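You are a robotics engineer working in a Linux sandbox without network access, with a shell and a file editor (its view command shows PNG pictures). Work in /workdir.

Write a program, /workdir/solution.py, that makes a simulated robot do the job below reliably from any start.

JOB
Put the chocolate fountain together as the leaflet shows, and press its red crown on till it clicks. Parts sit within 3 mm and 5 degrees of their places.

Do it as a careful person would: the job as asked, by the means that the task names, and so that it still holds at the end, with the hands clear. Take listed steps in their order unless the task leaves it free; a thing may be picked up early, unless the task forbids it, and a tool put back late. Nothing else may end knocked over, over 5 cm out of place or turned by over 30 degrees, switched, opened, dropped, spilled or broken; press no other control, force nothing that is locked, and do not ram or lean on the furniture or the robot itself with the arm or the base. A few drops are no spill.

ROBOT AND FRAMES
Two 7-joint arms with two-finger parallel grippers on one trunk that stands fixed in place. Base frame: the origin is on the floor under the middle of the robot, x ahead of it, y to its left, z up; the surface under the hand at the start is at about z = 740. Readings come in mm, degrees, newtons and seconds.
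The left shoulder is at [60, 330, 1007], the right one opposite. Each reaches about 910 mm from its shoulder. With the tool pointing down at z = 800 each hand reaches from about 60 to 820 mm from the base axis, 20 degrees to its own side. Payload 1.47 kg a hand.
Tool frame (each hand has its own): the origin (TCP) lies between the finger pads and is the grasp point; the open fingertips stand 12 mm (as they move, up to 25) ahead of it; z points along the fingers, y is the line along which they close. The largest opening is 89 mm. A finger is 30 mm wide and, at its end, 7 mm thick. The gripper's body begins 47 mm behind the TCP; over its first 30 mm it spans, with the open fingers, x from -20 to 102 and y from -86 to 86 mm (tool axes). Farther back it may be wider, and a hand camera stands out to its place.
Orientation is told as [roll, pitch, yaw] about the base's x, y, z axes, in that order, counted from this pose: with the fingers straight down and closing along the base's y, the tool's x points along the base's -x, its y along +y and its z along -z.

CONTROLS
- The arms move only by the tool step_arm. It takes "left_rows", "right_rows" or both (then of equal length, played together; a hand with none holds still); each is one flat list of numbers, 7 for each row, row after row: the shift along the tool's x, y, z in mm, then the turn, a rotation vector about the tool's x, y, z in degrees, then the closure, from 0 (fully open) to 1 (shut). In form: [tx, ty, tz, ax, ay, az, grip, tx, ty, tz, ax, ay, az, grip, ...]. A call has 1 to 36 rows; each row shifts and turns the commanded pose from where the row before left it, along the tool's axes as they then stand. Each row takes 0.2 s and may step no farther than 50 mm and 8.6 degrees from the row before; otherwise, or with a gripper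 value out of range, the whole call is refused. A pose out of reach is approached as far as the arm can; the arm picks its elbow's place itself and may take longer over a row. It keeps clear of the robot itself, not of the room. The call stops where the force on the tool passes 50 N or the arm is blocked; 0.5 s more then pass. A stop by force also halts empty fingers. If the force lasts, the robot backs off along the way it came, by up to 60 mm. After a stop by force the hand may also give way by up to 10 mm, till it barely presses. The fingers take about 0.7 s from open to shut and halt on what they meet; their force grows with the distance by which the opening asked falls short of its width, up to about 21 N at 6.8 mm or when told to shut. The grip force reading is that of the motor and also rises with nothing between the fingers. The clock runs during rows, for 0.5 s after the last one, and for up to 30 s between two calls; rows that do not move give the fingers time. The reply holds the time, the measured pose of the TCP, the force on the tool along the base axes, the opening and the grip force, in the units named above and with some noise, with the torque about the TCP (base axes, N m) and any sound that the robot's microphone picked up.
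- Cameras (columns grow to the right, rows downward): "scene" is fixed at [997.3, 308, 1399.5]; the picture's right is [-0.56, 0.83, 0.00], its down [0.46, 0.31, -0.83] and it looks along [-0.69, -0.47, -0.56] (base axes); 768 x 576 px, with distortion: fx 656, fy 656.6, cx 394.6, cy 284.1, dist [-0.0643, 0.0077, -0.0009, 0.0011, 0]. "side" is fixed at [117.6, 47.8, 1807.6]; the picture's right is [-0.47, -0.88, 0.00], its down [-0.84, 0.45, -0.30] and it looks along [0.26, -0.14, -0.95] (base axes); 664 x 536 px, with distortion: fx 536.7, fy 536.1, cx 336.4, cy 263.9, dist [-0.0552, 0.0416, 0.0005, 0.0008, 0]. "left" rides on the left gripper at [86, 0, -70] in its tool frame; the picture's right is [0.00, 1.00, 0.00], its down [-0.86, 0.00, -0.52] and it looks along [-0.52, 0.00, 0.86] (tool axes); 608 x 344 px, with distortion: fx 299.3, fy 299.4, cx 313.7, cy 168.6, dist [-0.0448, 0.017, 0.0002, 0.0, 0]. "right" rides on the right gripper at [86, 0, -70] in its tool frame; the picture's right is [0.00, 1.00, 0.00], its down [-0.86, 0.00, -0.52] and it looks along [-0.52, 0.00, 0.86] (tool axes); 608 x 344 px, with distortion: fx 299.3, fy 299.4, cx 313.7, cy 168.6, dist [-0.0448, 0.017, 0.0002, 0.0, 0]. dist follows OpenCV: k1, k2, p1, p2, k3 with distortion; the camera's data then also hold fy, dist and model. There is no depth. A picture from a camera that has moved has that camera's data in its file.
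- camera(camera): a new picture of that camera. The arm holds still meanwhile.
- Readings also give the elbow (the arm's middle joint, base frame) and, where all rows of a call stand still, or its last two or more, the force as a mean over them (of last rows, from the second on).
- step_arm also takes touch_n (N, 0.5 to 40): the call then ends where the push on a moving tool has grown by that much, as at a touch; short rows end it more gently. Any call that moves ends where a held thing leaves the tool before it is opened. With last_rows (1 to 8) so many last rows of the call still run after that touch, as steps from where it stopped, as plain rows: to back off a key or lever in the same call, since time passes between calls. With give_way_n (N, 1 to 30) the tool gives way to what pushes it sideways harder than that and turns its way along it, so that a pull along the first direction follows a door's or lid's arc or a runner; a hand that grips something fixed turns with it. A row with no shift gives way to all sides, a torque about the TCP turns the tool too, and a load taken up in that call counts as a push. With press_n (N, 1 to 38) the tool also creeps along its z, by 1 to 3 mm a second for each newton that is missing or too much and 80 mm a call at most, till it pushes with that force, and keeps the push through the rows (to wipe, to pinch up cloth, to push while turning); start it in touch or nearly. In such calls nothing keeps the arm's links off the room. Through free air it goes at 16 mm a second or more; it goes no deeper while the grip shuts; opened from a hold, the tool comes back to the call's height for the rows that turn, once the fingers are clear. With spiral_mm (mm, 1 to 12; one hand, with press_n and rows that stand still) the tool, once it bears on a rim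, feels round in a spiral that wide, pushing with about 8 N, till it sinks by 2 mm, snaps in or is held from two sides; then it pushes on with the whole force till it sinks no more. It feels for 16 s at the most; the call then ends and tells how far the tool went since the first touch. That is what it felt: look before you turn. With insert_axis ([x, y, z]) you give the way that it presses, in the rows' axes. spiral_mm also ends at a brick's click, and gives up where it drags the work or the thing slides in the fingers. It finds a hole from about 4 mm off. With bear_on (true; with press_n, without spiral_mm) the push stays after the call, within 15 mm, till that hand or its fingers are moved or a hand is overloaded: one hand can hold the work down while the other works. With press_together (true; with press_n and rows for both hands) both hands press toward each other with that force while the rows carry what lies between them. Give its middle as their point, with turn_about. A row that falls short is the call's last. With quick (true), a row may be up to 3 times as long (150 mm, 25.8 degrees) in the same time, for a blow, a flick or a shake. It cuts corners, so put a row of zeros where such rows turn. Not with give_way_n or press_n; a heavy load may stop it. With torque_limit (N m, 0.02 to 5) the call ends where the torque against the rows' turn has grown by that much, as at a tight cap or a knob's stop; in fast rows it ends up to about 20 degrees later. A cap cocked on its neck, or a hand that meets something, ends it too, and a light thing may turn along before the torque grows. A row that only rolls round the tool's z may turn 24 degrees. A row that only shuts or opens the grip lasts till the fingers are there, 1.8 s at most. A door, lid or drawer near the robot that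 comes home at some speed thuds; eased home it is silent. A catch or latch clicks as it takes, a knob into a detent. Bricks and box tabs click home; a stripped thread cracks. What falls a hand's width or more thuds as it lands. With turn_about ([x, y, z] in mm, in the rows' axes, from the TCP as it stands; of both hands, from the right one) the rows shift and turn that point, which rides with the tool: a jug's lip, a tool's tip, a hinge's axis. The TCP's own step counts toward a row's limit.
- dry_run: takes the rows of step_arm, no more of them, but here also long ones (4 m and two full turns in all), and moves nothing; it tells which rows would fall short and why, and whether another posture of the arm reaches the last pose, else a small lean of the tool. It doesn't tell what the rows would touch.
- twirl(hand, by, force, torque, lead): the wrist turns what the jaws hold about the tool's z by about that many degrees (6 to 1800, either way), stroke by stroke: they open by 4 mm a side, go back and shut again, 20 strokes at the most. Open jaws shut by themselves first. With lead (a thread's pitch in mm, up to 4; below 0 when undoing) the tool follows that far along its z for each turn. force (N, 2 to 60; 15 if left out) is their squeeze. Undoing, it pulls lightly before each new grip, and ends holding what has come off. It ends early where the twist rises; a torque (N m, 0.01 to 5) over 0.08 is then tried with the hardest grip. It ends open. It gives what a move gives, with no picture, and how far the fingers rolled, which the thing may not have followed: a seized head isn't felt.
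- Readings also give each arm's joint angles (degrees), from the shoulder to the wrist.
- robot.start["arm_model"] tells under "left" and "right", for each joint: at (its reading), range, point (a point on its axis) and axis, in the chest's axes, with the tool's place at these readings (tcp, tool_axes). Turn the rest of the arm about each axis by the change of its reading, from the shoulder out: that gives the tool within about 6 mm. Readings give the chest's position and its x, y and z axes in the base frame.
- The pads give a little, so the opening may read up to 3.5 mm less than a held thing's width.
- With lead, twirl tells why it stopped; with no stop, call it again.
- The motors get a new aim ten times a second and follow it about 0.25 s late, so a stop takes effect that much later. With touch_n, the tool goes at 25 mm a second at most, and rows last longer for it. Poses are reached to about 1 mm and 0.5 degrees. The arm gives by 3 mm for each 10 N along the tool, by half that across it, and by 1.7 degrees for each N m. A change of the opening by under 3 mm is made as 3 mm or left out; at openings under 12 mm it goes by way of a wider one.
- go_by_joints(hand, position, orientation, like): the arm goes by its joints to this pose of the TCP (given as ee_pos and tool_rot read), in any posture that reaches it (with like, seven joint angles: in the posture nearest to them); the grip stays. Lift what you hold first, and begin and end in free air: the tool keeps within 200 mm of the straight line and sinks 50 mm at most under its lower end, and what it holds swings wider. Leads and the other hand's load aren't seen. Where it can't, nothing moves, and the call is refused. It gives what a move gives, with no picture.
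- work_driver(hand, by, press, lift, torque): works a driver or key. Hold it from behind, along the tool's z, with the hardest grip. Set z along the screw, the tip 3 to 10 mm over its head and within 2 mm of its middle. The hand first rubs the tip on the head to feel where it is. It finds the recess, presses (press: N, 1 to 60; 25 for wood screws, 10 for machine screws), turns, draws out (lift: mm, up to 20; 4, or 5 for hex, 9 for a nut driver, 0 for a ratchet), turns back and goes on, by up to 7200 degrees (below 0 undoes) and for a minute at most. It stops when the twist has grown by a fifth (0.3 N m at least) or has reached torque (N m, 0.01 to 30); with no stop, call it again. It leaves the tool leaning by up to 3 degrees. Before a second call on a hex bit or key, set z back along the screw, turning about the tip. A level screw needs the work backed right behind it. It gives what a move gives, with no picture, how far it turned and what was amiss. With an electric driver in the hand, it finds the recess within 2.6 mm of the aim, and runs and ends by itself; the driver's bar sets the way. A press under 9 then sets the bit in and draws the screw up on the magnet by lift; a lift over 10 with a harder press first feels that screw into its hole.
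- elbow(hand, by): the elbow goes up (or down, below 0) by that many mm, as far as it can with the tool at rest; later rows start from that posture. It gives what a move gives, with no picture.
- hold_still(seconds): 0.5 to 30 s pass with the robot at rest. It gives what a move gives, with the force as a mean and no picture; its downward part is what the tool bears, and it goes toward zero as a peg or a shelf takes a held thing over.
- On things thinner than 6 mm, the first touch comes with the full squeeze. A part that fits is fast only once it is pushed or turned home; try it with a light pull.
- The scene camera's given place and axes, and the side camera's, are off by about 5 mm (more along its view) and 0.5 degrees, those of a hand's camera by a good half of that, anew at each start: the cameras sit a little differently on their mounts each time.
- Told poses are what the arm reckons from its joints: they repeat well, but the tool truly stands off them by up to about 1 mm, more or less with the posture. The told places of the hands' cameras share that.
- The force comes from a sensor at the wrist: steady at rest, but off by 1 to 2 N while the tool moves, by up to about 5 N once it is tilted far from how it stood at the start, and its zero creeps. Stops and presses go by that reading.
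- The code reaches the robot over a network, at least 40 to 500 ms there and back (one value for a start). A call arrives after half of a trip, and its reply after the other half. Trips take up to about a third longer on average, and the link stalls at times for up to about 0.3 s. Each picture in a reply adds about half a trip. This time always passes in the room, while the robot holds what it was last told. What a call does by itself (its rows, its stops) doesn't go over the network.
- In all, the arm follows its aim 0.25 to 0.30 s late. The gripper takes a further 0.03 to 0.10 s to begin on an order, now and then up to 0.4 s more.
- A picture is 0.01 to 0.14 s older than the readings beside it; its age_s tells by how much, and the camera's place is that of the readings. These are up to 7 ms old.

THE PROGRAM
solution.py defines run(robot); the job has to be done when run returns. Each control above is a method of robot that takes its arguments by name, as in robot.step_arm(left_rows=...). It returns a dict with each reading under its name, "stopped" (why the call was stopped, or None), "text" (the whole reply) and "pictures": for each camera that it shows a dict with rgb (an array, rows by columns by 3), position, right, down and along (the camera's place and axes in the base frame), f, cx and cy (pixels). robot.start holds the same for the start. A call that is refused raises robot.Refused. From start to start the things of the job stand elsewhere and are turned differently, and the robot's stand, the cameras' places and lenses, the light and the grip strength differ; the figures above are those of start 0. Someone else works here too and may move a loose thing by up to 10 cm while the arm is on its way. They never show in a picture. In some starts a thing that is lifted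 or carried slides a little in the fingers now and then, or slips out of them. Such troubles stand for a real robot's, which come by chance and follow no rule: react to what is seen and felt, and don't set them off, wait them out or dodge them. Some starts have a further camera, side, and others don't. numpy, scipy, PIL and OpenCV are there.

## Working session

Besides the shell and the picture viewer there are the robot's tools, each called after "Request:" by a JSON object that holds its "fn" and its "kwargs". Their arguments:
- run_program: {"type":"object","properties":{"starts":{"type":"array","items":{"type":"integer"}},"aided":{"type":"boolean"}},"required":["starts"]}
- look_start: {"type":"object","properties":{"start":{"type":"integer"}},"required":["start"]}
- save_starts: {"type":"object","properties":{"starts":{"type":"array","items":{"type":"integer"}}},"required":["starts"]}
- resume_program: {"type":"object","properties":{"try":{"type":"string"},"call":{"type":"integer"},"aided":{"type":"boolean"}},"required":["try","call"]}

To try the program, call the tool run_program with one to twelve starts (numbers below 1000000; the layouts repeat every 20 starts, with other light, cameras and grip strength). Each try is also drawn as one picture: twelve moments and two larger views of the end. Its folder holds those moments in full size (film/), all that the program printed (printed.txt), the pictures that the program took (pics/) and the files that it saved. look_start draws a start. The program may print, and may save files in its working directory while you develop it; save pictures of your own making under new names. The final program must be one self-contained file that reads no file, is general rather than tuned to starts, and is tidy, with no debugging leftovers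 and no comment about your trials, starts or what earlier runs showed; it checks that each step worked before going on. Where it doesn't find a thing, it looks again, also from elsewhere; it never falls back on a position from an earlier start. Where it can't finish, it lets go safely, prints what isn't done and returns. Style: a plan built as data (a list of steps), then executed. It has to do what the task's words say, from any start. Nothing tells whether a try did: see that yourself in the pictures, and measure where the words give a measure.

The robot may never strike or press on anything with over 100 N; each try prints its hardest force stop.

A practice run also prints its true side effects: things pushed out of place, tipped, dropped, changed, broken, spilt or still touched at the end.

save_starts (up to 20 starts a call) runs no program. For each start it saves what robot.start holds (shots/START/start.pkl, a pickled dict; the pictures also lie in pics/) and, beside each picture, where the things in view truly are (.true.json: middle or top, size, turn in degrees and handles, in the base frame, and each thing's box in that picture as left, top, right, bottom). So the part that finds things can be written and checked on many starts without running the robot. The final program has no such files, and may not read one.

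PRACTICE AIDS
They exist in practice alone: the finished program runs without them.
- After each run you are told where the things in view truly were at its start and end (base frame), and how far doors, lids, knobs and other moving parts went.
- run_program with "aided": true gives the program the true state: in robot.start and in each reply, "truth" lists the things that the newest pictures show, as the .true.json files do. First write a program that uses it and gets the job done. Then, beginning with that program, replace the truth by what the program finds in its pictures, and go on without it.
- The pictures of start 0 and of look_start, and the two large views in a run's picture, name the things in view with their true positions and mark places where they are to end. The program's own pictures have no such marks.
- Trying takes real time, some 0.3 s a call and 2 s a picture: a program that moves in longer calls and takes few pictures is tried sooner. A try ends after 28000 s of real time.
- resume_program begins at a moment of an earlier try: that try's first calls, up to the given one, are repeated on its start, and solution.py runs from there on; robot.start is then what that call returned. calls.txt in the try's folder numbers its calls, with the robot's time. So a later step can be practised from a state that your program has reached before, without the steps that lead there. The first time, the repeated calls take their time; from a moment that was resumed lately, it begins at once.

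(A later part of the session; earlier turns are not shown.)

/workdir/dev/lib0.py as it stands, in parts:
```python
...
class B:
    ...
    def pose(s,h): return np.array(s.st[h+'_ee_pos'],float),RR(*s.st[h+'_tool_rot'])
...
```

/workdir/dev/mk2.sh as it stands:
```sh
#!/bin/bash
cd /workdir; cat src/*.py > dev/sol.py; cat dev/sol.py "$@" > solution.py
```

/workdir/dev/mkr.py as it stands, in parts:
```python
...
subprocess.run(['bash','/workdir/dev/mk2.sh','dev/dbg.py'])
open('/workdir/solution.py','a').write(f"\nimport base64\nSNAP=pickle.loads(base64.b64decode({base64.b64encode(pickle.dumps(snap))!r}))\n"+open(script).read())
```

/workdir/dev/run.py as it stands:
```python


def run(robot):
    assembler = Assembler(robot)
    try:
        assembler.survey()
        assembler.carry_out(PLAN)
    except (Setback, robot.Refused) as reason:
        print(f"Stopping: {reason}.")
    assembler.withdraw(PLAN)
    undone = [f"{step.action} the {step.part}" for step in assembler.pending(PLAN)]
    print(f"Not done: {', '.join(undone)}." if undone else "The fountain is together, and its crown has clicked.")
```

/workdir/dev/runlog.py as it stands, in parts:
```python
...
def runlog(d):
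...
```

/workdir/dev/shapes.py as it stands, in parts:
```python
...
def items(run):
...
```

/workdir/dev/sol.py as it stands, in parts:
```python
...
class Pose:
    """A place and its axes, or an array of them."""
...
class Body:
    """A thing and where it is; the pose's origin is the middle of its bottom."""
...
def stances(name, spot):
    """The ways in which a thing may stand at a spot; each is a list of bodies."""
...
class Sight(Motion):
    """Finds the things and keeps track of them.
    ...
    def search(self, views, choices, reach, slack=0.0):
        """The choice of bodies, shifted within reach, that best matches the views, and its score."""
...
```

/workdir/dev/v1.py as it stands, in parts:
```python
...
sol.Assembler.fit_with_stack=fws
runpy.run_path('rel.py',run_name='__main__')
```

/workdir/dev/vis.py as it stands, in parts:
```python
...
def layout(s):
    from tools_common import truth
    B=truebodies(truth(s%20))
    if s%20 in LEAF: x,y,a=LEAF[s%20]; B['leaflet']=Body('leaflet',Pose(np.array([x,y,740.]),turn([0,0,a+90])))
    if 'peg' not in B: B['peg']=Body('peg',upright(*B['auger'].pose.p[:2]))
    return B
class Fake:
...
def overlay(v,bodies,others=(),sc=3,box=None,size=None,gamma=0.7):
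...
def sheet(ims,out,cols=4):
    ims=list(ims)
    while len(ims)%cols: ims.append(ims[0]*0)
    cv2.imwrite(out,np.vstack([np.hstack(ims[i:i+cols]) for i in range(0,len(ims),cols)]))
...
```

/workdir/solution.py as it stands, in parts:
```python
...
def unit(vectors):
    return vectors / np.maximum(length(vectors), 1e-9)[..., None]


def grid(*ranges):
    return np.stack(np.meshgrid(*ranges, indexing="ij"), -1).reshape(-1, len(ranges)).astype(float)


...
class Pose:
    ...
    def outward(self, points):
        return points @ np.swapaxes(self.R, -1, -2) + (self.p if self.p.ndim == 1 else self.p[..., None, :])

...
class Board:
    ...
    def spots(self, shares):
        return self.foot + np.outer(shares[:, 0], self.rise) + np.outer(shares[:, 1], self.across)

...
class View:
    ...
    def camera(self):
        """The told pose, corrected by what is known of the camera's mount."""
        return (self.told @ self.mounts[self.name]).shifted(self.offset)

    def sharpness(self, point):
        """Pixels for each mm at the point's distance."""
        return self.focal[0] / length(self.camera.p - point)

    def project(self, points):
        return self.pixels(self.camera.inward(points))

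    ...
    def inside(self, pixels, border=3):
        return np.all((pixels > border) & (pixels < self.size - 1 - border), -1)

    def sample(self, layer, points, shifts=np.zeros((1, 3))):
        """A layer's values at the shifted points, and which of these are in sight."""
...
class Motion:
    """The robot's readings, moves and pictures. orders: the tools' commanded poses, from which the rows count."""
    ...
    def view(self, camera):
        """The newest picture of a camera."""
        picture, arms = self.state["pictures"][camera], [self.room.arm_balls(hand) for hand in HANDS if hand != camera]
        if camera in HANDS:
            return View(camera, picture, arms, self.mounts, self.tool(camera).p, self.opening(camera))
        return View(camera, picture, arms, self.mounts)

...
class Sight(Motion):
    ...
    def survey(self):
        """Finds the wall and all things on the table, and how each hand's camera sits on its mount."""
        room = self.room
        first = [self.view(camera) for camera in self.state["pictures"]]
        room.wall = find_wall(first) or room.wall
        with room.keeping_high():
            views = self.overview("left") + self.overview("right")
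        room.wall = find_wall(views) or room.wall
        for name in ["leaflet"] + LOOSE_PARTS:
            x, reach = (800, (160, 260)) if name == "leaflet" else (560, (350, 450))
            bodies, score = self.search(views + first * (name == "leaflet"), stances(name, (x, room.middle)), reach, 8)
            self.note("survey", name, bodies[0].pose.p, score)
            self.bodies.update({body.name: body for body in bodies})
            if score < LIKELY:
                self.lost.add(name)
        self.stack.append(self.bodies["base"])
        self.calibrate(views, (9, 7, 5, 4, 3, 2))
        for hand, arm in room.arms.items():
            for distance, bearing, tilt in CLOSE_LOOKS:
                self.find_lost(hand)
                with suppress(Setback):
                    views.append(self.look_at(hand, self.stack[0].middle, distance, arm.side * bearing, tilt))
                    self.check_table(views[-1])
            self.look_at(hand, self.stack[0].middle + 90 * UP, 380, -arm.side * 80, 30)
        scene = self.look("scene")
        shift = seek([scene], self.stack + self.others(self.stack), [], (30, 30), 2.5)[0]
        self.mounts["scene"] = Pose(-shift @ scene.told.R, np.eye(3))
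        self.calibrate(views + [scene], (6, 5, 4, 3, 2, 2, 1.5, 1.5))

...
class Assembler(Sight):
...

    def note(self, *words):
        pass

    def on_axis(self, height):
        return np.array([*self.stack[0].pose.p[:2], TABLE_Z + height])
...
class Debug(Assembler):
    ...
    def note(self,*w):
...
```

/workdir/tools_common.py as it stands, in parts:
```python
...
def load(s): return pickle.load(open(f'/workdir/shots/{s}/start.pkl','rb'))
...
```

Request:
{"fn": "run_program", "kwargs": {"starts": [61,62,63,64,65], "aided": true}}

```text
start 61: the program ran to its end; ended at 300 s after 189 calls; force stops 0; side effects: none; picture: runs/032_start61/film.png
truly, at the start (base frame, mm): fountain base middle [513.0, -74.0, 789.0], turned 65.0 degrees; fountain basin middle [386.0, 216.0, 758.0], turned 176.0 degrees; fountain auger middle [538.0, 211.0, 827.0], turned -103.0 degrees; fountain tower middle [630.0, 110.0, 820.0], turned -27.0 degrees; large fountain tier middle [322.0, -204.0, 757.0], turned 106.0 degrees; middle fountain tier middle [376.0, -434.0, 755.0], turned 13.0 degrees; small fountain tier middle [467.0, -261.0, 754.0], turned 31.0 degrees; auger guide middle [567.0, -468.0, 756.0], turned 94.0 degrees; fountain crown middle [573.0, -350.0, 755.0], turned 11.0 degrees; drying peg middle [538.0, 211.0, 752.0], turned -103.0 degrees; fountain leaflet middle [747.0, -203.0, 873.0], turned -95.0 degrees
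truly, at the end (base frame, mm): fountain base middle [513.0, -74.0, 789.0], turned 65.0 degrees; fountain basin middle [386.0, 216.0, 758.0], turned 176.0 degrees; fountain auger middle [412.0, 198.0, 772.0], turned 55.0 degrees; fountain tower middle [507.0, 122.0, 765.0], turned -94.0 degrees; large fountain tier middle [519.0, -227.0, 772.0], turned 79.0 degrees; middle fountain tier middle [376.0, -434.0, 755.0], turned 11.0 degrees; small fountain tier middle [467.0, -262.0, 754.0], turned 31.0 degrees; auger guide middle [567.0, -468.0, 756.0], turned 94.0 degrees; fountain crown middle [397.0, -147.0, 755.0], turned 62.0 degrees; fountain leaflet middle [747.0, -203.0, 873.0], turned -95.0 degrees; drying peg middle [538.0, 211.0, 752.0], turned -103.0 degrees
auger [408.0, 199.0, 772.0] tilt 107 foot 738.0 from 124
tower [507.0, 122.0, 765.0] tilt 90 foot 732.0 from 122
large tier [519.0, -227.0, 772.0] tilt 14 foot 734.0 from 4
basin the hand met something on its way to the basin
middle tier the right arm finds no free way
crown [397.0, -147.0, 755.0] tilt 180 foot 740.0 from 123

start 62: the program ran to its end; ended at 327 s after 213 calls; force stops 0; side effects: fountain basin on the floor; picture: runs/032_start62/film.png
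truly, at the start (base frame, mm): fountain base middle [432.0, -3.0, 789.0], turned 8.0 degrees; fountain basin middle [418.0, 217.0, 758.0], turned -94.0 degrees; fountain auger middle [634.0, 237.0, 827.0], turned -118.0 degrees; fountain tower middle [738.0, 177.0, 820.0], turned -46.0 degrees; large fountain tier middle [405.0, -175.0, 757.0], turned -90.0 degrees; middle fountain tier middle [379.0, -327.0, 755.0], turned -74.0 degrees; small fountain tier middle [633.0, -355.0, 754.0], turned -44.0 degrees; auger guide middle [533.0, -196.0, 756.0], turned -126.0 degrees; fountain crown middle [614.0, -221.0, 755.0], turned 98.0 degrees; drying peg middle [634.0, 237.0, 752.0], turned -118.0 degrees
truly, at the end (base frame, mm): fountain base middle [432.0, -3.0, 789.0], turned 8.0 degrees; fountain basin middle [290.0, -70.0, 40.0], turned -87.0 degrees; fountain auger middle [544.0, 162.0, 752.0], turned 125.0 degrees; fountain tower middle [728.0, 181.0, 820.0], turned -45.0 degrees; large fountain tier middle [392.0, -290.0, 772.0], turned -56.0 degrees; middle fountain tier middle [379.0, -327.0, 755.0], turned -74.0 degrees; small fountain tier middle [633.0, -355.0, 754.0], turned -44.0 degrees; auger guide middle [532.0, -202.0, 756.0], turned -129.0 degrees; fountain crown middle [562.0, -195.0, 764.0], turned 156.0 degrees; fountain leaflet middle [828.0, -148.0, 873.0], turned -85.0 degrees; drying peg middle [634.0, 237.0, 752.0], turned -118.0 degrees
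auger [544.0, 162.0, 752.0] tilt 90 foot 736.0 from 109
tower [728.0, 181.0, 820.0] tilt 0 foot 740.0 from 10
large tier [392.0, -290.0, 772.0] tilt 16 foot 733.0 from 4
basin [287.0, -70.0, 41.0] tilt 24 foot -18.0 from 121
middle tier the middle tier isn't where it was
crown [562.0, -195.0, 764.0] tilt 59 foot 726.0 from 55

start 63: the program ran to its end; ended at 299 s after 192 calls; force stops 1, the hardest at 50 N; side effects: none; picture: runs/032_start63/film.png
truly, at the start (base frame, mm): fountain base middle [496.0, -67.0, 789.0], turned -86.0 degrees; fountain basin middle [404.0, 151.0, 758.0], turned 60.0 degrees; fountain auger middle [640.0, 90.0, 827.0], turned -52.0 degrees; fountain tower middle [648.0, -188.0, 820.0], turned 66.0 degrees; large fountain tier middle [402.0, -260.0, 757.0], turned -82.0 degrees; middle fountain tier middle [425.0, -428.0, 755.0], turned -86.0 degrees; small fountain tier middle [551.0, -211.0, 754.0], turned -94.0 degrees; auger guide middle [547.0, -473.0, 756.0], turned 140.0 degrees; fountain crown middle [578.0, -326.0, 755.0], turned 99.0 degrees; drying peg middle [640.0, 90.0, 752.0], turned -52.0 degrees
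truly, at the end (base frame, mm): fountain base middle [496.0, -67.0, 789.0], turned -86.0 degrees; fountain basin middle [530.0, 40.0, 788.0], turned 46.0 degrees; fountain auger middle [648.0, 106.0, 827.0], turned -38.0 degrees; fountain tower middle [650.0, -195.0, 820.0], turned 66.0 degrees; large fountain tier middle [402.0, -260.0, 757.0], turned -82.0 degrees; middle fountain tier middle [425.0, -429.0, 755.0], turned -79.0 degrees; small fountain tier middle [551.0, -211.0, 754.0], turned -94.0 degrees; auger guide middle [547.0, -473.0, 756.0], turned 140.0 degrees; fountain crown middle [445.0, -180.0, 755.0], turned -77.0 degrees; fountain leaflet middle [832.0, -175.0, 873.0], turned -80.0 degrees; drying peg middle [640.0, 90.0, 752.0], turned -52.0 degrees
auger [648.0, 106.0, 827.0] tilt 0 foot 750.0 from 5
tower [650.0, -195.0, 820.0] tilt 0 foot 740.0 from 8
!110 go_by_joints STOP stopped (right hand): the force on the tool passed its limit at 50 N (the readings are from after the stop); t
large tier the right arm was stopped (right hand): the force on the tool passed its limit at 50 N (the readings are from after the stop); the commanded pose is now the measured one
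basin [530.0, 40.0, 788.0] tilt 36 foot 714.0 from 21
middle tier the right arm finds no free way
crown [445.0, -180.0, 755.0] tilt 0 foot 740.0 from 90

start 64: the program ran to its end; ended at 342 s after 241 calls; force stops 0; side effects: none; picture: runs/032_start64/film.png
truly, at the start (base frame, mm): fountain base middle [479.0, -39.0, 789.0], turned 16.0 degrees; fountain basin middle [416.0, 223.0, 758.0], turned 37.0 degrees; fountain auger middle [609.0, 181.0, 827.0], turned -84.0 degrees; fountain tower middle [651.0, 65.0, 820.0], turned -74.0 degrees; large fountain tier middle [403.0, -264.0, 757.0], turned -82.0 degrees; middle fountain tier middle [352.0, -430.0, 755.0], turned -46.0 degrees; small fountain tier middle [550.0, -215.0, 754.0], turned -172.0 degrees; auger guide middle [532.0, -342.0, 756.0], turned 132.0 degrees; fountain crown middle [616.0, -334.0, 755.0], turned -19.0 degrees; drying peg middle [609.0, 181.0, 752.0], turned -84.0 degrees; fountain leaflet middle [798.0, -277.0, 873.0], turned -88.0 degrees
truly, at the end (base frame, mm): fountain base middle [479.0, -39.0, 789.0], turned 16.0 degrees; fountain basin middle [589.0, -148.0, 758.0], turned -21.0 degrees; fountain auger middle [602.0, 168.0, 827.0], turned -98.0 degrees; fountain tower middle [641.0, 69.0, 820.0], turned -74.0 degrees; large fountain tier middle [548.0, -284.0, 787.0], turned -17.0 degrees; middle fountain tier middle [519.0, -340.0, 786.0], turned -24.0 degrees; small fountain tier middle [536.0, -243.0, 754.0], turned -170.0 degrees; auger guide middle [531.0, -338.0, 756.0], turned 128.0 degrees; fountain crown middle [594.0, -359.0, 764.0], turned -78.0 degrees; fountain leaflet middle [798.0, -277.0, 873.0], turned -88.0 degrees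; drying peg middle [609.0, 181.0, 752.0], turned -84.0 degrees
auger [602.0, 168.0, 827.0] tilt 0 foot 750.0 from 5
tower [641.0, 69.0, 820.0] tilt 0 foot 740.0 from 10
large tier [552.0, -287.0, 788.0] tilt 3 foot 767.0 from 4
basin [589.0, -148.0, 758.0] tilt 0 foot 740.0 from 38
middle tier [525.0, -344.0, 786.0] tilt 45 foot 740.0 from 37
crown [594.0, -359.0, 764.0] tilt 59 foot 723.0 from 44

start 65: the program ran to its end; ended at 360 s after 219 calls; force stops 0; side effects: none; picture: runs/032_start65/film.png
truly, at the start (base frame, mm): fountain base middle [458.0, 14.0, 789.0], turned -83.0 degrees; fountain basin middle [399.0, 251.0, 758.0], turned 130.0 degrees; fountain auger middle [654.0, 246.0, 827.0], turned -113.0 degrees; fountain tower middle [612.0, -46.0, 820.0], turned 11.0 degrees; large fountain tier middle [376.0, -160.0, 757.0], turned -104.0 degrees; middle fountain tier middle [365.0, -367.0, 755.0], turned 117.0 degrees; small fountain tier middle [514.0, -137.0, 754.0], turned -109.0 degrees; auger guide middle [651.0, -259.0, 756.0], turned -166.0 degrees; fountain crown middle [507.0, -274.0, 755.0], turned -104.0 degrees; drying peg middle [654.0, 246.0, 752.0], turned -113.0 degrees
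truly, at the end (base frame, mm): fountain base middle [458.0, 14.0, 789.0], turned -83.0 degrees; fountain basin middle [528.0, 104.0, 788.0], turned 125.0 degrees; fountain auger middle [783.0, 285.0, 752.0], turned 132.0 degrees; fountain tower middle [624.0, -173.0, 765.0], turned 13.0 degrees; large fountain tier middle [514.0, -143.0, 757.0], turned -156.0 degrees; middle fountain tier middle [502.0, -308.0, 772.0], turned 139.0 degrees; small fountain tier middle [514.0, -144.0, 754.0], turned -111.0 degrees; auger guide middle [652.0, -265.0, 756.0], turned -166.0 degrees; fountain crown middle [507.0, -273.0, 755.0], turned -103.0 degrees; fountain leaflet middle [838.0, -179.0, 873.0], turned -77.0 degrees; drying peg middle [654.0, 246.0, 752.0], turned -113.0 degrees
auger [783.0, 285.0, 752.0] tilt 90 foot 739.0 from 136
tower [625.0, -173.0, 765.0] tilt 90 foot 729.0 from 127
large tier [514.0, -143.0, 757.0] tilt 0 foot 740.0 from 47
basin [528.0, 104.0, 788.0] tilt 34 foot 714.0 from 58
middle tier [502.0, -308.0, 772.0] tilt 21 foot 733.0 from 21
crown the crown isn't where it was
```

```bash
cd /workdir; cat > dev/final.py <<'EOF'
import glob,re,ast,sys
s=''.join(open(f).read() for f in sorted(glob.glob('/workdir/src/*.py')))+open('/workdir/dev/run.py').read()
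s=s.replace("    def note(self, *words):\n        pass\n\n","")
s=''.join(l for l in s.splitlines(True) if not l.lstrip().startswith('self.note('))
ast.parse(s); assert '.note(' not in s
open(sys.argv[1] if sys.argv[1:] else '/workdir/solution.py','w').write(s)
print('FINAL',len(s.splitlines()),'lines; long:',[k+1 for k,l in enumerate(s.splitlines()) if len(l)>120])
EOF
python dev/final.py
```

```text
FINAL 1523 lines; long: [325, 757, 942, 1391]
```

Request:
{"fn": "run_program", "kwargs": {"starts": [100,101,102,103]}}

```text
start 100: the program ran to its end; ended at 529 s after 336 calls; force stops 0; side effects: none; picture: runs/033_start100/film.png
truly, at the start (base frame, mm): fountain base middle [365.0, -89.0, 789.0], turned -93.0 degrees; fountain basin middle [281.0, 154.0, 758.0], turned 74.0 degrees; fountain auger middle [594.0, 72.0, 827.0], turned -89.0 degrees; fountain tower middle [518.0, -37.0, 820.0], turned 116.0 degrees; large fountain tier middle [315.0, -249.0, 757.0], turned -88.0 degrees; middle fountain tier middle [256.0, -432.0, 755.0], turned 87.0 degrees; small fountain tier middle [492.0, -500.0, 754.0], turned -2.0 degrees; auger guide middle [455.0, -288.0, 756.0], turned -21.0 degrees; fountain crown middle [375.0, -384.0, 755.0], turned -86.0 degrees; drying peg middle [594.0, 72.0, 752.0], turned -89.0 degrees; fountain leaflet middle [701.0, -231.0, 873.0], turned -83.0 degrees
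truly, at the end (base frame, mm): fountain base middle [365.0, -89.0, 789.0], turned -93.0 degrees; fountain basin middle [365.0, -89.0, 821.0], turned 14.0 degrees; fountain auger middle [365.0, -89.0, 901.0], turned -125.0 degrees; fountain tower middle [365.0, -89.0, 886.0], turned 101.0 degrees; large fountain tier middle [365.0, -88.0, 865.0], turned -88.0 degrees; middle fountain tier middle [365.0, -89.0, 898.0], turned 147.0 degrees; small fountain tier middle [365.0, -88.0, 932.0], turned 28.0 degrees; auger guide middle [365.0, -88.0, 987.0], turned -7.0 degrees; fountain crown middle [365.0, -89.0, 969.0], turned -25.0 degrees; fountain leaflet middle [701.0, -231.0, 873.0], turned -83.0 degrees; drying peg middle [595.0, 72.0, 752.0], turned -89.0 degrees
The fountain is together, and its crown has clicked.

start 101: the program ran to its end; ended at 604 s after 388 calls; force stops 0; side effects: none; picture: runs/033_start101/film.png
truly, at the start (base frame, mm): fountain base middle [513.0, -75.0, 789.0], turned 65.0 degrees; fountain basin middle [386.0, 216.0, 758.0], turned 176.0 degrees; fountain auger middle [538.0, 211.0, 827.0], turned -103.0 degrees; fountain tower middle [630.0, 110.0, 820.0], turned -27.0 degrees; large fountain tier middle [322.0, -204.0, 757.0], turned 106.0 degrees; middle fountain tier middle [376.0, -434.0, 755.0], turned 13.0 degrees; small fountain tier middle [467.0, -262.0, 754.0], turned 31.0 degrees; auger guide middle [566.0, -469.0, 756.0], turned 94.0 degrees; fountain crown middle [573.0, -351.0, 755.0], turned 11.0 degrees; drying peg middle [538.0, 211.0, 752.0], turned -103.0 degrees; fountain leaflet middle [747.0, -203.0, 873.0], turned -95.0 degrees
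truly, at the end (base frame, mm): fountain base middle [513.0, -75.0, 789.0], turned 65.0 degrees; fountain basin middle [513.0, -75.0, 821.0], turned 161.0 degrees; fountain auger middle [513.0, -75.0, 901.0], turned -117.0 degrees; fountain tower middle [513.0, -75.0, 886.0], turned -57.0 degrees; large fountain tier middle [513.0, -75.0, 865.0], turned 108.0 degrees; middle fountain tier middle [513.0, -75.0, 898.0], turned 44.0 degrees; small fountain tier middle [512.0, -75.0, 932.0], turned 43.0 degrees; auger guide middle [513.0, -75.0, 987.0], turned 125.0 degrees; fountain crown middle [513.0, -75.0, 969.0], turned 27.0 degrees; drying peg middle [538.0, 211.0, 752.0], turned -103.0 degrees; fountain leaflet middle [747.0, -203.0, 873.0], turned -95.0 degrees
Trying again: the large tier doesn't sit right.
The fountain is together, and its crown has clicked.

start 102: the program ran to its end; ended at 521 s after 333 calls; force stops 0; side effects: none; picture: runs/033_start102/film.png
truly, at the start (base frame, mm): fountain base middle [432.0, -3.0, 789.0], turned 8.0 degrees; fountain basin middle [418.0, 217.0, 758.0], turned -94.0 degrees; fountain auger middle [634.0, 236.0, 827.0], turned -118.0 degrees; fountain tower middle [738.0, 177.0, 820.0], turned -46.0 degrees; large fountain tier middle [405.0, -175.0, 757.0], turned -90.0 degrees; middle fountain tier middle [379.0, -327.0, 755.0], turned -74.0 degrees; small fountain tier middle [633.0, -356.0, 754.0], turned -44.0 degrees; auger guide middle [533.0, -196.0, 756.0], turned -126.0 degrees; fountain crown middle [614.0, -221.0, 755.0], turned 98.0 degrees; drying peg middle [634.0, 236.0, 752.0], turned -118.0 degrees
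truly, at the end (base frame, mm): fountain base middle [432.0, -3.0, 789.0], turned 8.0 degrees; fountain basin middle [432.0, -3.0, 821.0], turned -94.0 degrees; fountain auger middle [431.0, -3.0, 901.0], turned -140.0 degrees; fountain tower middle [432.0, -3.0, 886.0], turned -75.0 degrees; large fountain tier middle [432.0, -3.0, 865.0], turned -75.0 degrees; middle fountain tier middle [431.0, -3.0, 898.0], turned -45.0 degrees; small fountain tier middle [432.0, -4.0, 932.0], turned -59.0 degrees; auger guide middle [432.0, -4.0, 987.0], turned -95.0 degrees; fountain crown middle [432.0, -3.0, 969.0], turned 128.0 degrees; drying peg middle [634.0, 236.0, 752.0], turned -118.0 degrees
The fountain is together, and its crown has clicked.

start 103: the program ran to its end; ended at 669 s after 325 calls; force stops 0; side effects: none; picture: runs/033_start103/film.png
truly, at the start (base frame, mm): fountain base middle [496.0, -67.0, 789.0], turned -86.0 degrees; fountain basin middle [404.0, 151.0, 758.0], turned 60.0 degrees; fountain auger middle [640.0, 90.0, 827.0], turned -52.0 degrees; fountain tower middle [648.0, -188.0, 820.0], turned 66.0 degrees; large fountain tier middle [402.0, -260.0, 757.0], turned -82.0 degrees; middle fountain tier middle [425.0, -428.0, 755.0], turned -86.0 degrees; small fountain tier middle [551.0, -211.0, 754.0], turned -94.0 degrees; auger guide middle [547.0, -473.0, 756.0], turned 140.0 degrees; fountain crown middle [578.0, -327.0, 755.0], turned 99.0 degrees; drying peg middle [640.0, 90.0, 752.0], turned -52.0 degrees; fountain leaflet middle [832.0, -175.0, 873.0], turned -80.0 degrees
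truly, at the end (base frame, mm): fountain base middle [496.0, -67.0, 789.0], turned -86.0 degrees; fountain basin middle [497.0, -67.0, 821.0], turned 60.0 degrees; fountain auger middle [496.0, -67.0, 901.0], turned -60.0 degrees; fountain tower middle [496.0, -67.0, 886.0], turned 66.0 degrees; large fountain tier middle [496.0, -67.0, 865.0], turned -97.0 degrees; middle fountain tier middle [496.0, -67.0, 898.0], turned -70.0 degrees; small fountain tier middle [497.0, -67.0, 932.0], turned -109.0 degrees; auger guide middle [497.0, -67.0, 987.0], turned -161.0 degrees; fountain crown middle [496.0, -67.0, 969.0], turned 114.0 degrees; drying peg middle [640.0, 90.0, 752.0], turned -52.0 degrees
The fountain is together, and its crown has clicked.
```

View /workdir/runs/033_start101/film.png

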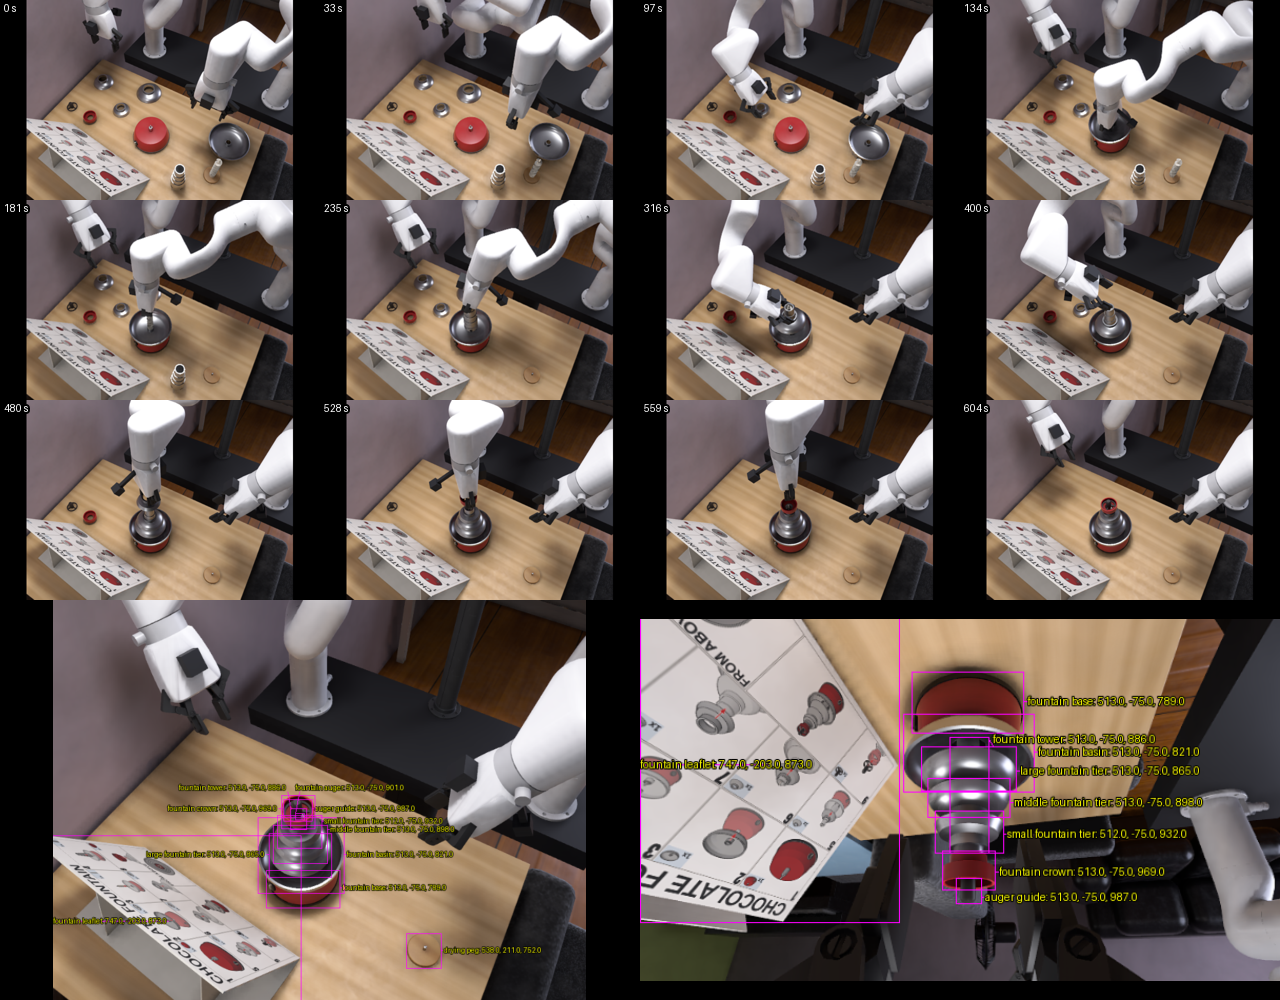

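```bash
cd /workdir; cp solution.py dev/fallback_033.py; ls shots | tr '\n' ' '; ls shots/0 shots/0/pics; cat dev/rect.py | head -40; cat tools_common.py
```

```text
0 1 10 11 12 13 14 15 16 17 18 19 2 3 4 5 6 7 8 9 shots/0:
pics
start.pkl

shots/0/pics:
000_left.json
000_left.png
000_left.true.json
000_right.json
000_right.png
000_right.true.json
000_scene.json
000_scene.png
000_scene.true.json
000_side.json
000_side.png
000_side.true.json
import sys; sys.path.insert(0,'/workdir/dev'); sys.path.insert(0,'/workdir')
import numpy as np,cv2,pickle
from kin0 import *
from lib0 import RR
def L(f): return pickle.load(open(f if f.endswith('.pkl') else f+'.pkl','rb'))
def rect(p,o,u,v,ur,vr,sc=3,grid=20,gamma=0.65):
    us=np.arange(ur[0],ur[1],1/sc); vs=np.arange(vr[1],vr[0],-1/sc)
    P=np.array(o,float)+us[None,:,None]*np.array(u)+vs[:,None,None]*np.array(v)
    m=project(p,P).astype(np.float32)
    im=cv2.remap(p['rgb'][:,:,::-1].copy(),m[...,0],m[...,1],cv2.INTER_CUBIC); im=(255*(im/255.)**gamma).astype(np.uint8)
    if grid:
      ov=im.copy()
      for a in range(int(np.ceil(ur[0]/grid))*grid,int(ur[1]),grid):
        x=int(round((a-ur[0])*sc)); cv2.line(ov,(x,0),(x,im.shape[0]),(255,255,0),1); cv2.putText(im,str(a),(x+1,10),0,0.35,(0,0,255)); cv2.putText(ov,str(a),(x+1,10),0,0.35,(0,0,255))
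      for a in range(int(np.ceil(vr[0]/grid))*grid,int(vr[1]),grid):
        y=int(round((vr[1]-a)*sc)); cv2.line(ov,(0,y),(im.shape[1],y),(255,255,0),1); cv2.putText(im,str(a),(0,y-1),0,0.35,(0,0,255)); cv2.putText(ov,str(a),(0,y-1),0,0.35,(0,0,255))
      im=cv2.addWeighted(im,0.6,ov,0.4,0)
    return im
import pickle, json, numpy as np, cv2
def load(s): return pickle.load(open(f'/workdir/shots/{s}/start.pkl','rb'))
def truth(s):
    T={}
    import glob
    for f in glob.glob(f'/workdir/shots/{s}/pics/*.true.json'):
        for t in json.load(open(f))['things']: T[t['name']]=t
    return T
```

```bash
cd /workdir/dev; bash mk2.sh dev/run.py 2>/dev/null; cp /workdir/dev/fallback_033.py /workdir/solution.py; cat > lf.py <<'EOF'
from vis import *
from tools_common import load
ims=[]
for s in range(20):
    st=load(s); B=layout(s); b=B['leaflet']; m=Motion(Fake(st)); best=None
    sh=grid(np.linspace(1,0,170),np.linspace(1,-1,236)); P=b.pose.outward(b.shape.spots(sh))
    out=np.zeros((170*236,3)); w=np.zeros(170*236)
    for c in st['pictures']:
        v=m.view(c); px=v.project(P); ok=v.inside(px)&v.sample(v.edge,P)[1][0]
        q=ok*abs(unit(v.camera.p-P)@(b.pose.R@b.shape.normal))*v.sharpness(b.middle)*((v.camera.p-b.middle)@(b.pose.R@b.shape.normal)>0)
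        im=cv2.remap(v.rgb,px.reshape(170,236,2).astype(np.float32),None,cv2.INTER_LINEAR).reshape(-1,3)
        out[q>w]=im[q>w]; w=np.maximum(w,q)
    ims.append(np.clip(out.reshape(170,236,3)[:,:,::-1],0,255).astype(np.uint8))
sheet(ims,'/workdir/dev/o.png',5)
EOF
python lf.py
```

```text
Traceback (most recent call last):
  File "/workdir/dev/lf.py", line 5, in <module>
    st=load(s); B=layout(s); b=B['leaflet']; m=Motion(Fake(st)); best=None
                               ~^^^^^^^^^^^
KeyError: 'leaflet'
```

View /workdir/dev/o.png

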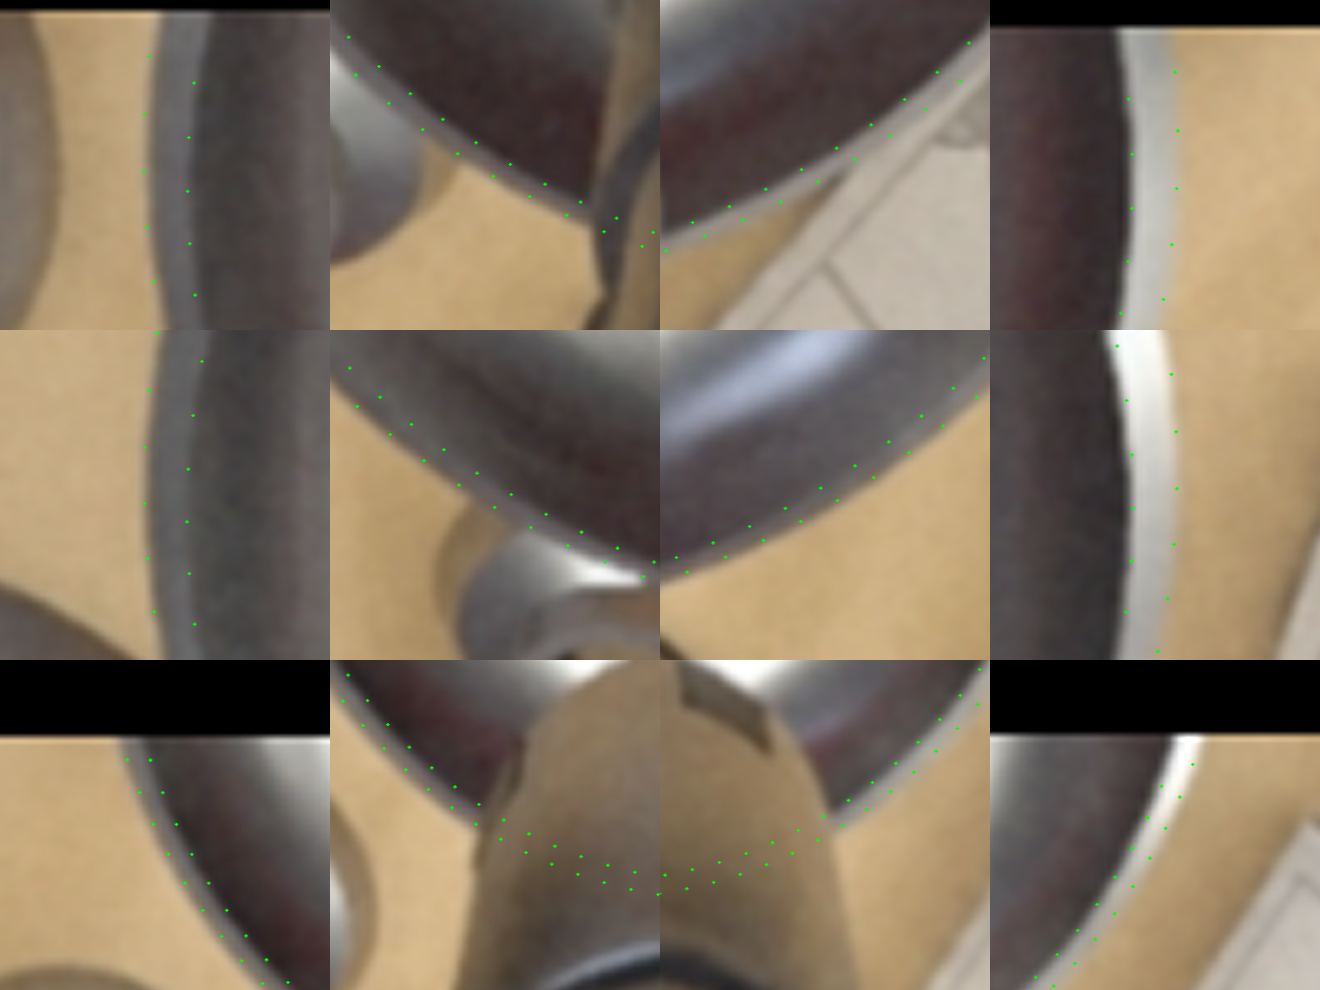

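```bash
cd /workdir/dev; python - <<'EOF'
s=open('lf.py').read()
s=s.replace("st=load(s); B=layout(s); b=B['leaflet']; m=Motion(Fake(st)); best=None","st=load(s); B=layout(s); m=Sight(Fake(st)); b=B.get('leaflet') or m.search([m.view(c) for c in st['pictures']],stances('leaflet',(800,-150)),(160,260),8)[0][0]")
open('lf.py','w').write(s)
EOF
python lf.py && echo OK
```

```text
OK
```

View /workdir/dev/o.png

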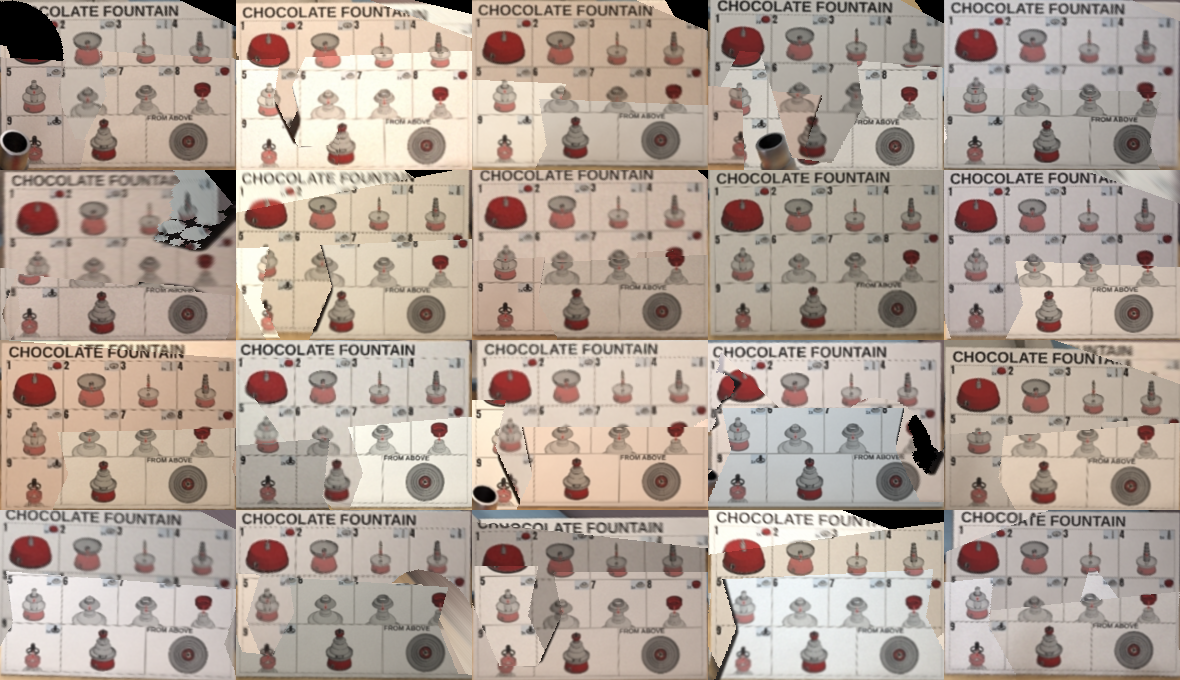

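```bash
cd /workdir/dev; cat > cases.py <<'EOF'
from runlog import *
def cases(pattern='032'):
    out=[]
    for d in sorted(glob.glob(f'/workdir/runs/{pattern}_*')):
        R=runlog(d.split('/')[-1])
        for name,spot,first,last,truth,bodies in pickle.load(open(d+'/cases.pkl','rb')):
            ns=[n for n,c in R.ns if first<n<=last]
            if ns and truth[name]['centre'][2]>700: out.append(dict(run=d[-2:],R=R,name=name,spot=spot,ns=ns,truth=truth,bodies={k:Body(k,Pose(*p)) for k,p in bodies.items()}))
    return out
if __name__=='__main__':
    ims=[]
    for c in cases():
        t=c['truth'][c['name']]
        print(c['run'],c['name'],c['ns'],t['centre'],t['tilt'],{k:v for k,v in t.items() if k not in('name','centre','tilt','box','held')} if len(ims)<2 else '')
        v=c['R'].view(c['ns'][0]); u=v.project(np.array(t['centre'])); h=110*v.sharpness(np.array(t['centre']))
        im=overlay(v,[],box=(u[0]-h,u[1]-h,u[0]+h,u[1]+h),size=220); cv2.putText(im,f"{c['run']} {c['name']} {t['tilt']}",(3,14),0,0.45,(0,255,255)); ims.append(im)
    sheet(ims,'/workdir/dev/o.png',6)
EOF
python cases.py
```

```text
61 auger [68, 71, 76, 79] [408.0, 199.0, 772.0] 107 {'size': [24.0, 24.0, 154.0], 'yaw': 26.0, 'foot_top_z': [738.0, 806.0]}
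61 tower [97, 100, 104, 107] [507.0, 122.0, 765.0] 90 {'size': [52.0, 49.0, 160.0], 'yaw': -94.0, 'foot_top_z': [732.0, 797.0]}
61 large tier [130, 133, 136, 138] [519.0, -227.0, 772.0] 14 
61 crown [181, 184, 187, 189] [397.0, -147.0, 755.0] 180 
62 auger [69, 75, 79, 82] [544.0, 162.0, 752.0] 90 
62 tower [100, 106, 111, 113] [728.0, 181.0, 820.0] 0 
62 large tier [137, 140, 144, 146] [392.0, -290.0, 772.0] 16 
62 crown [205, 208, 211, 213] [562.0, -195.0, 764.0] 59 
63 auger [68, 71, 76, 78] [648.0, 106.0, 827.0] 0 
63 tower [98, 101, 105, 108] [650.0, -195.0, 820.0] 0 
63 basin [137, 140, 144, 147] [530.0, 40.0, 788.0] 36 
63 crown [182, 185, 189, 192] [445.0, -180.0, 755.0] 0 
64 auger [69, 72, 76, 79] [602.0, 168.0, 827.0] 0 
64 tower [97, 99, 104, 106] [641.0, 69.0, 820.0] 0 
64 large tier [129, 134, 138, 140] [552.0, -287.0, 788.0] 3 
64 basin [171, 173, 179, 181] [589.0, -148.0, 758.0] 0 
64 middle tier [205, 208, 212, 214] [525.0, -344.0, 786.0] 45 
64 crown [233, 235, 239, 241] [594.0, -359.0, 764.0] 59 
65 auger [65, 70, 74, 77] [783.0, 285.0, 752.0] 90 
65 tower [100, 105, 109, 112] [625.0, -173.0, 765.0] 90 
65 large tier [136, 141, 145, 148] [514.0, -143.0, 757.0] 0 
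65 basin [175, 178, 182, 185] [528.0, 104.0, 788.0] 34 
65 middle tier [206, 208, 212, 214] [502.0, -308.0, 772.0] 21 
```

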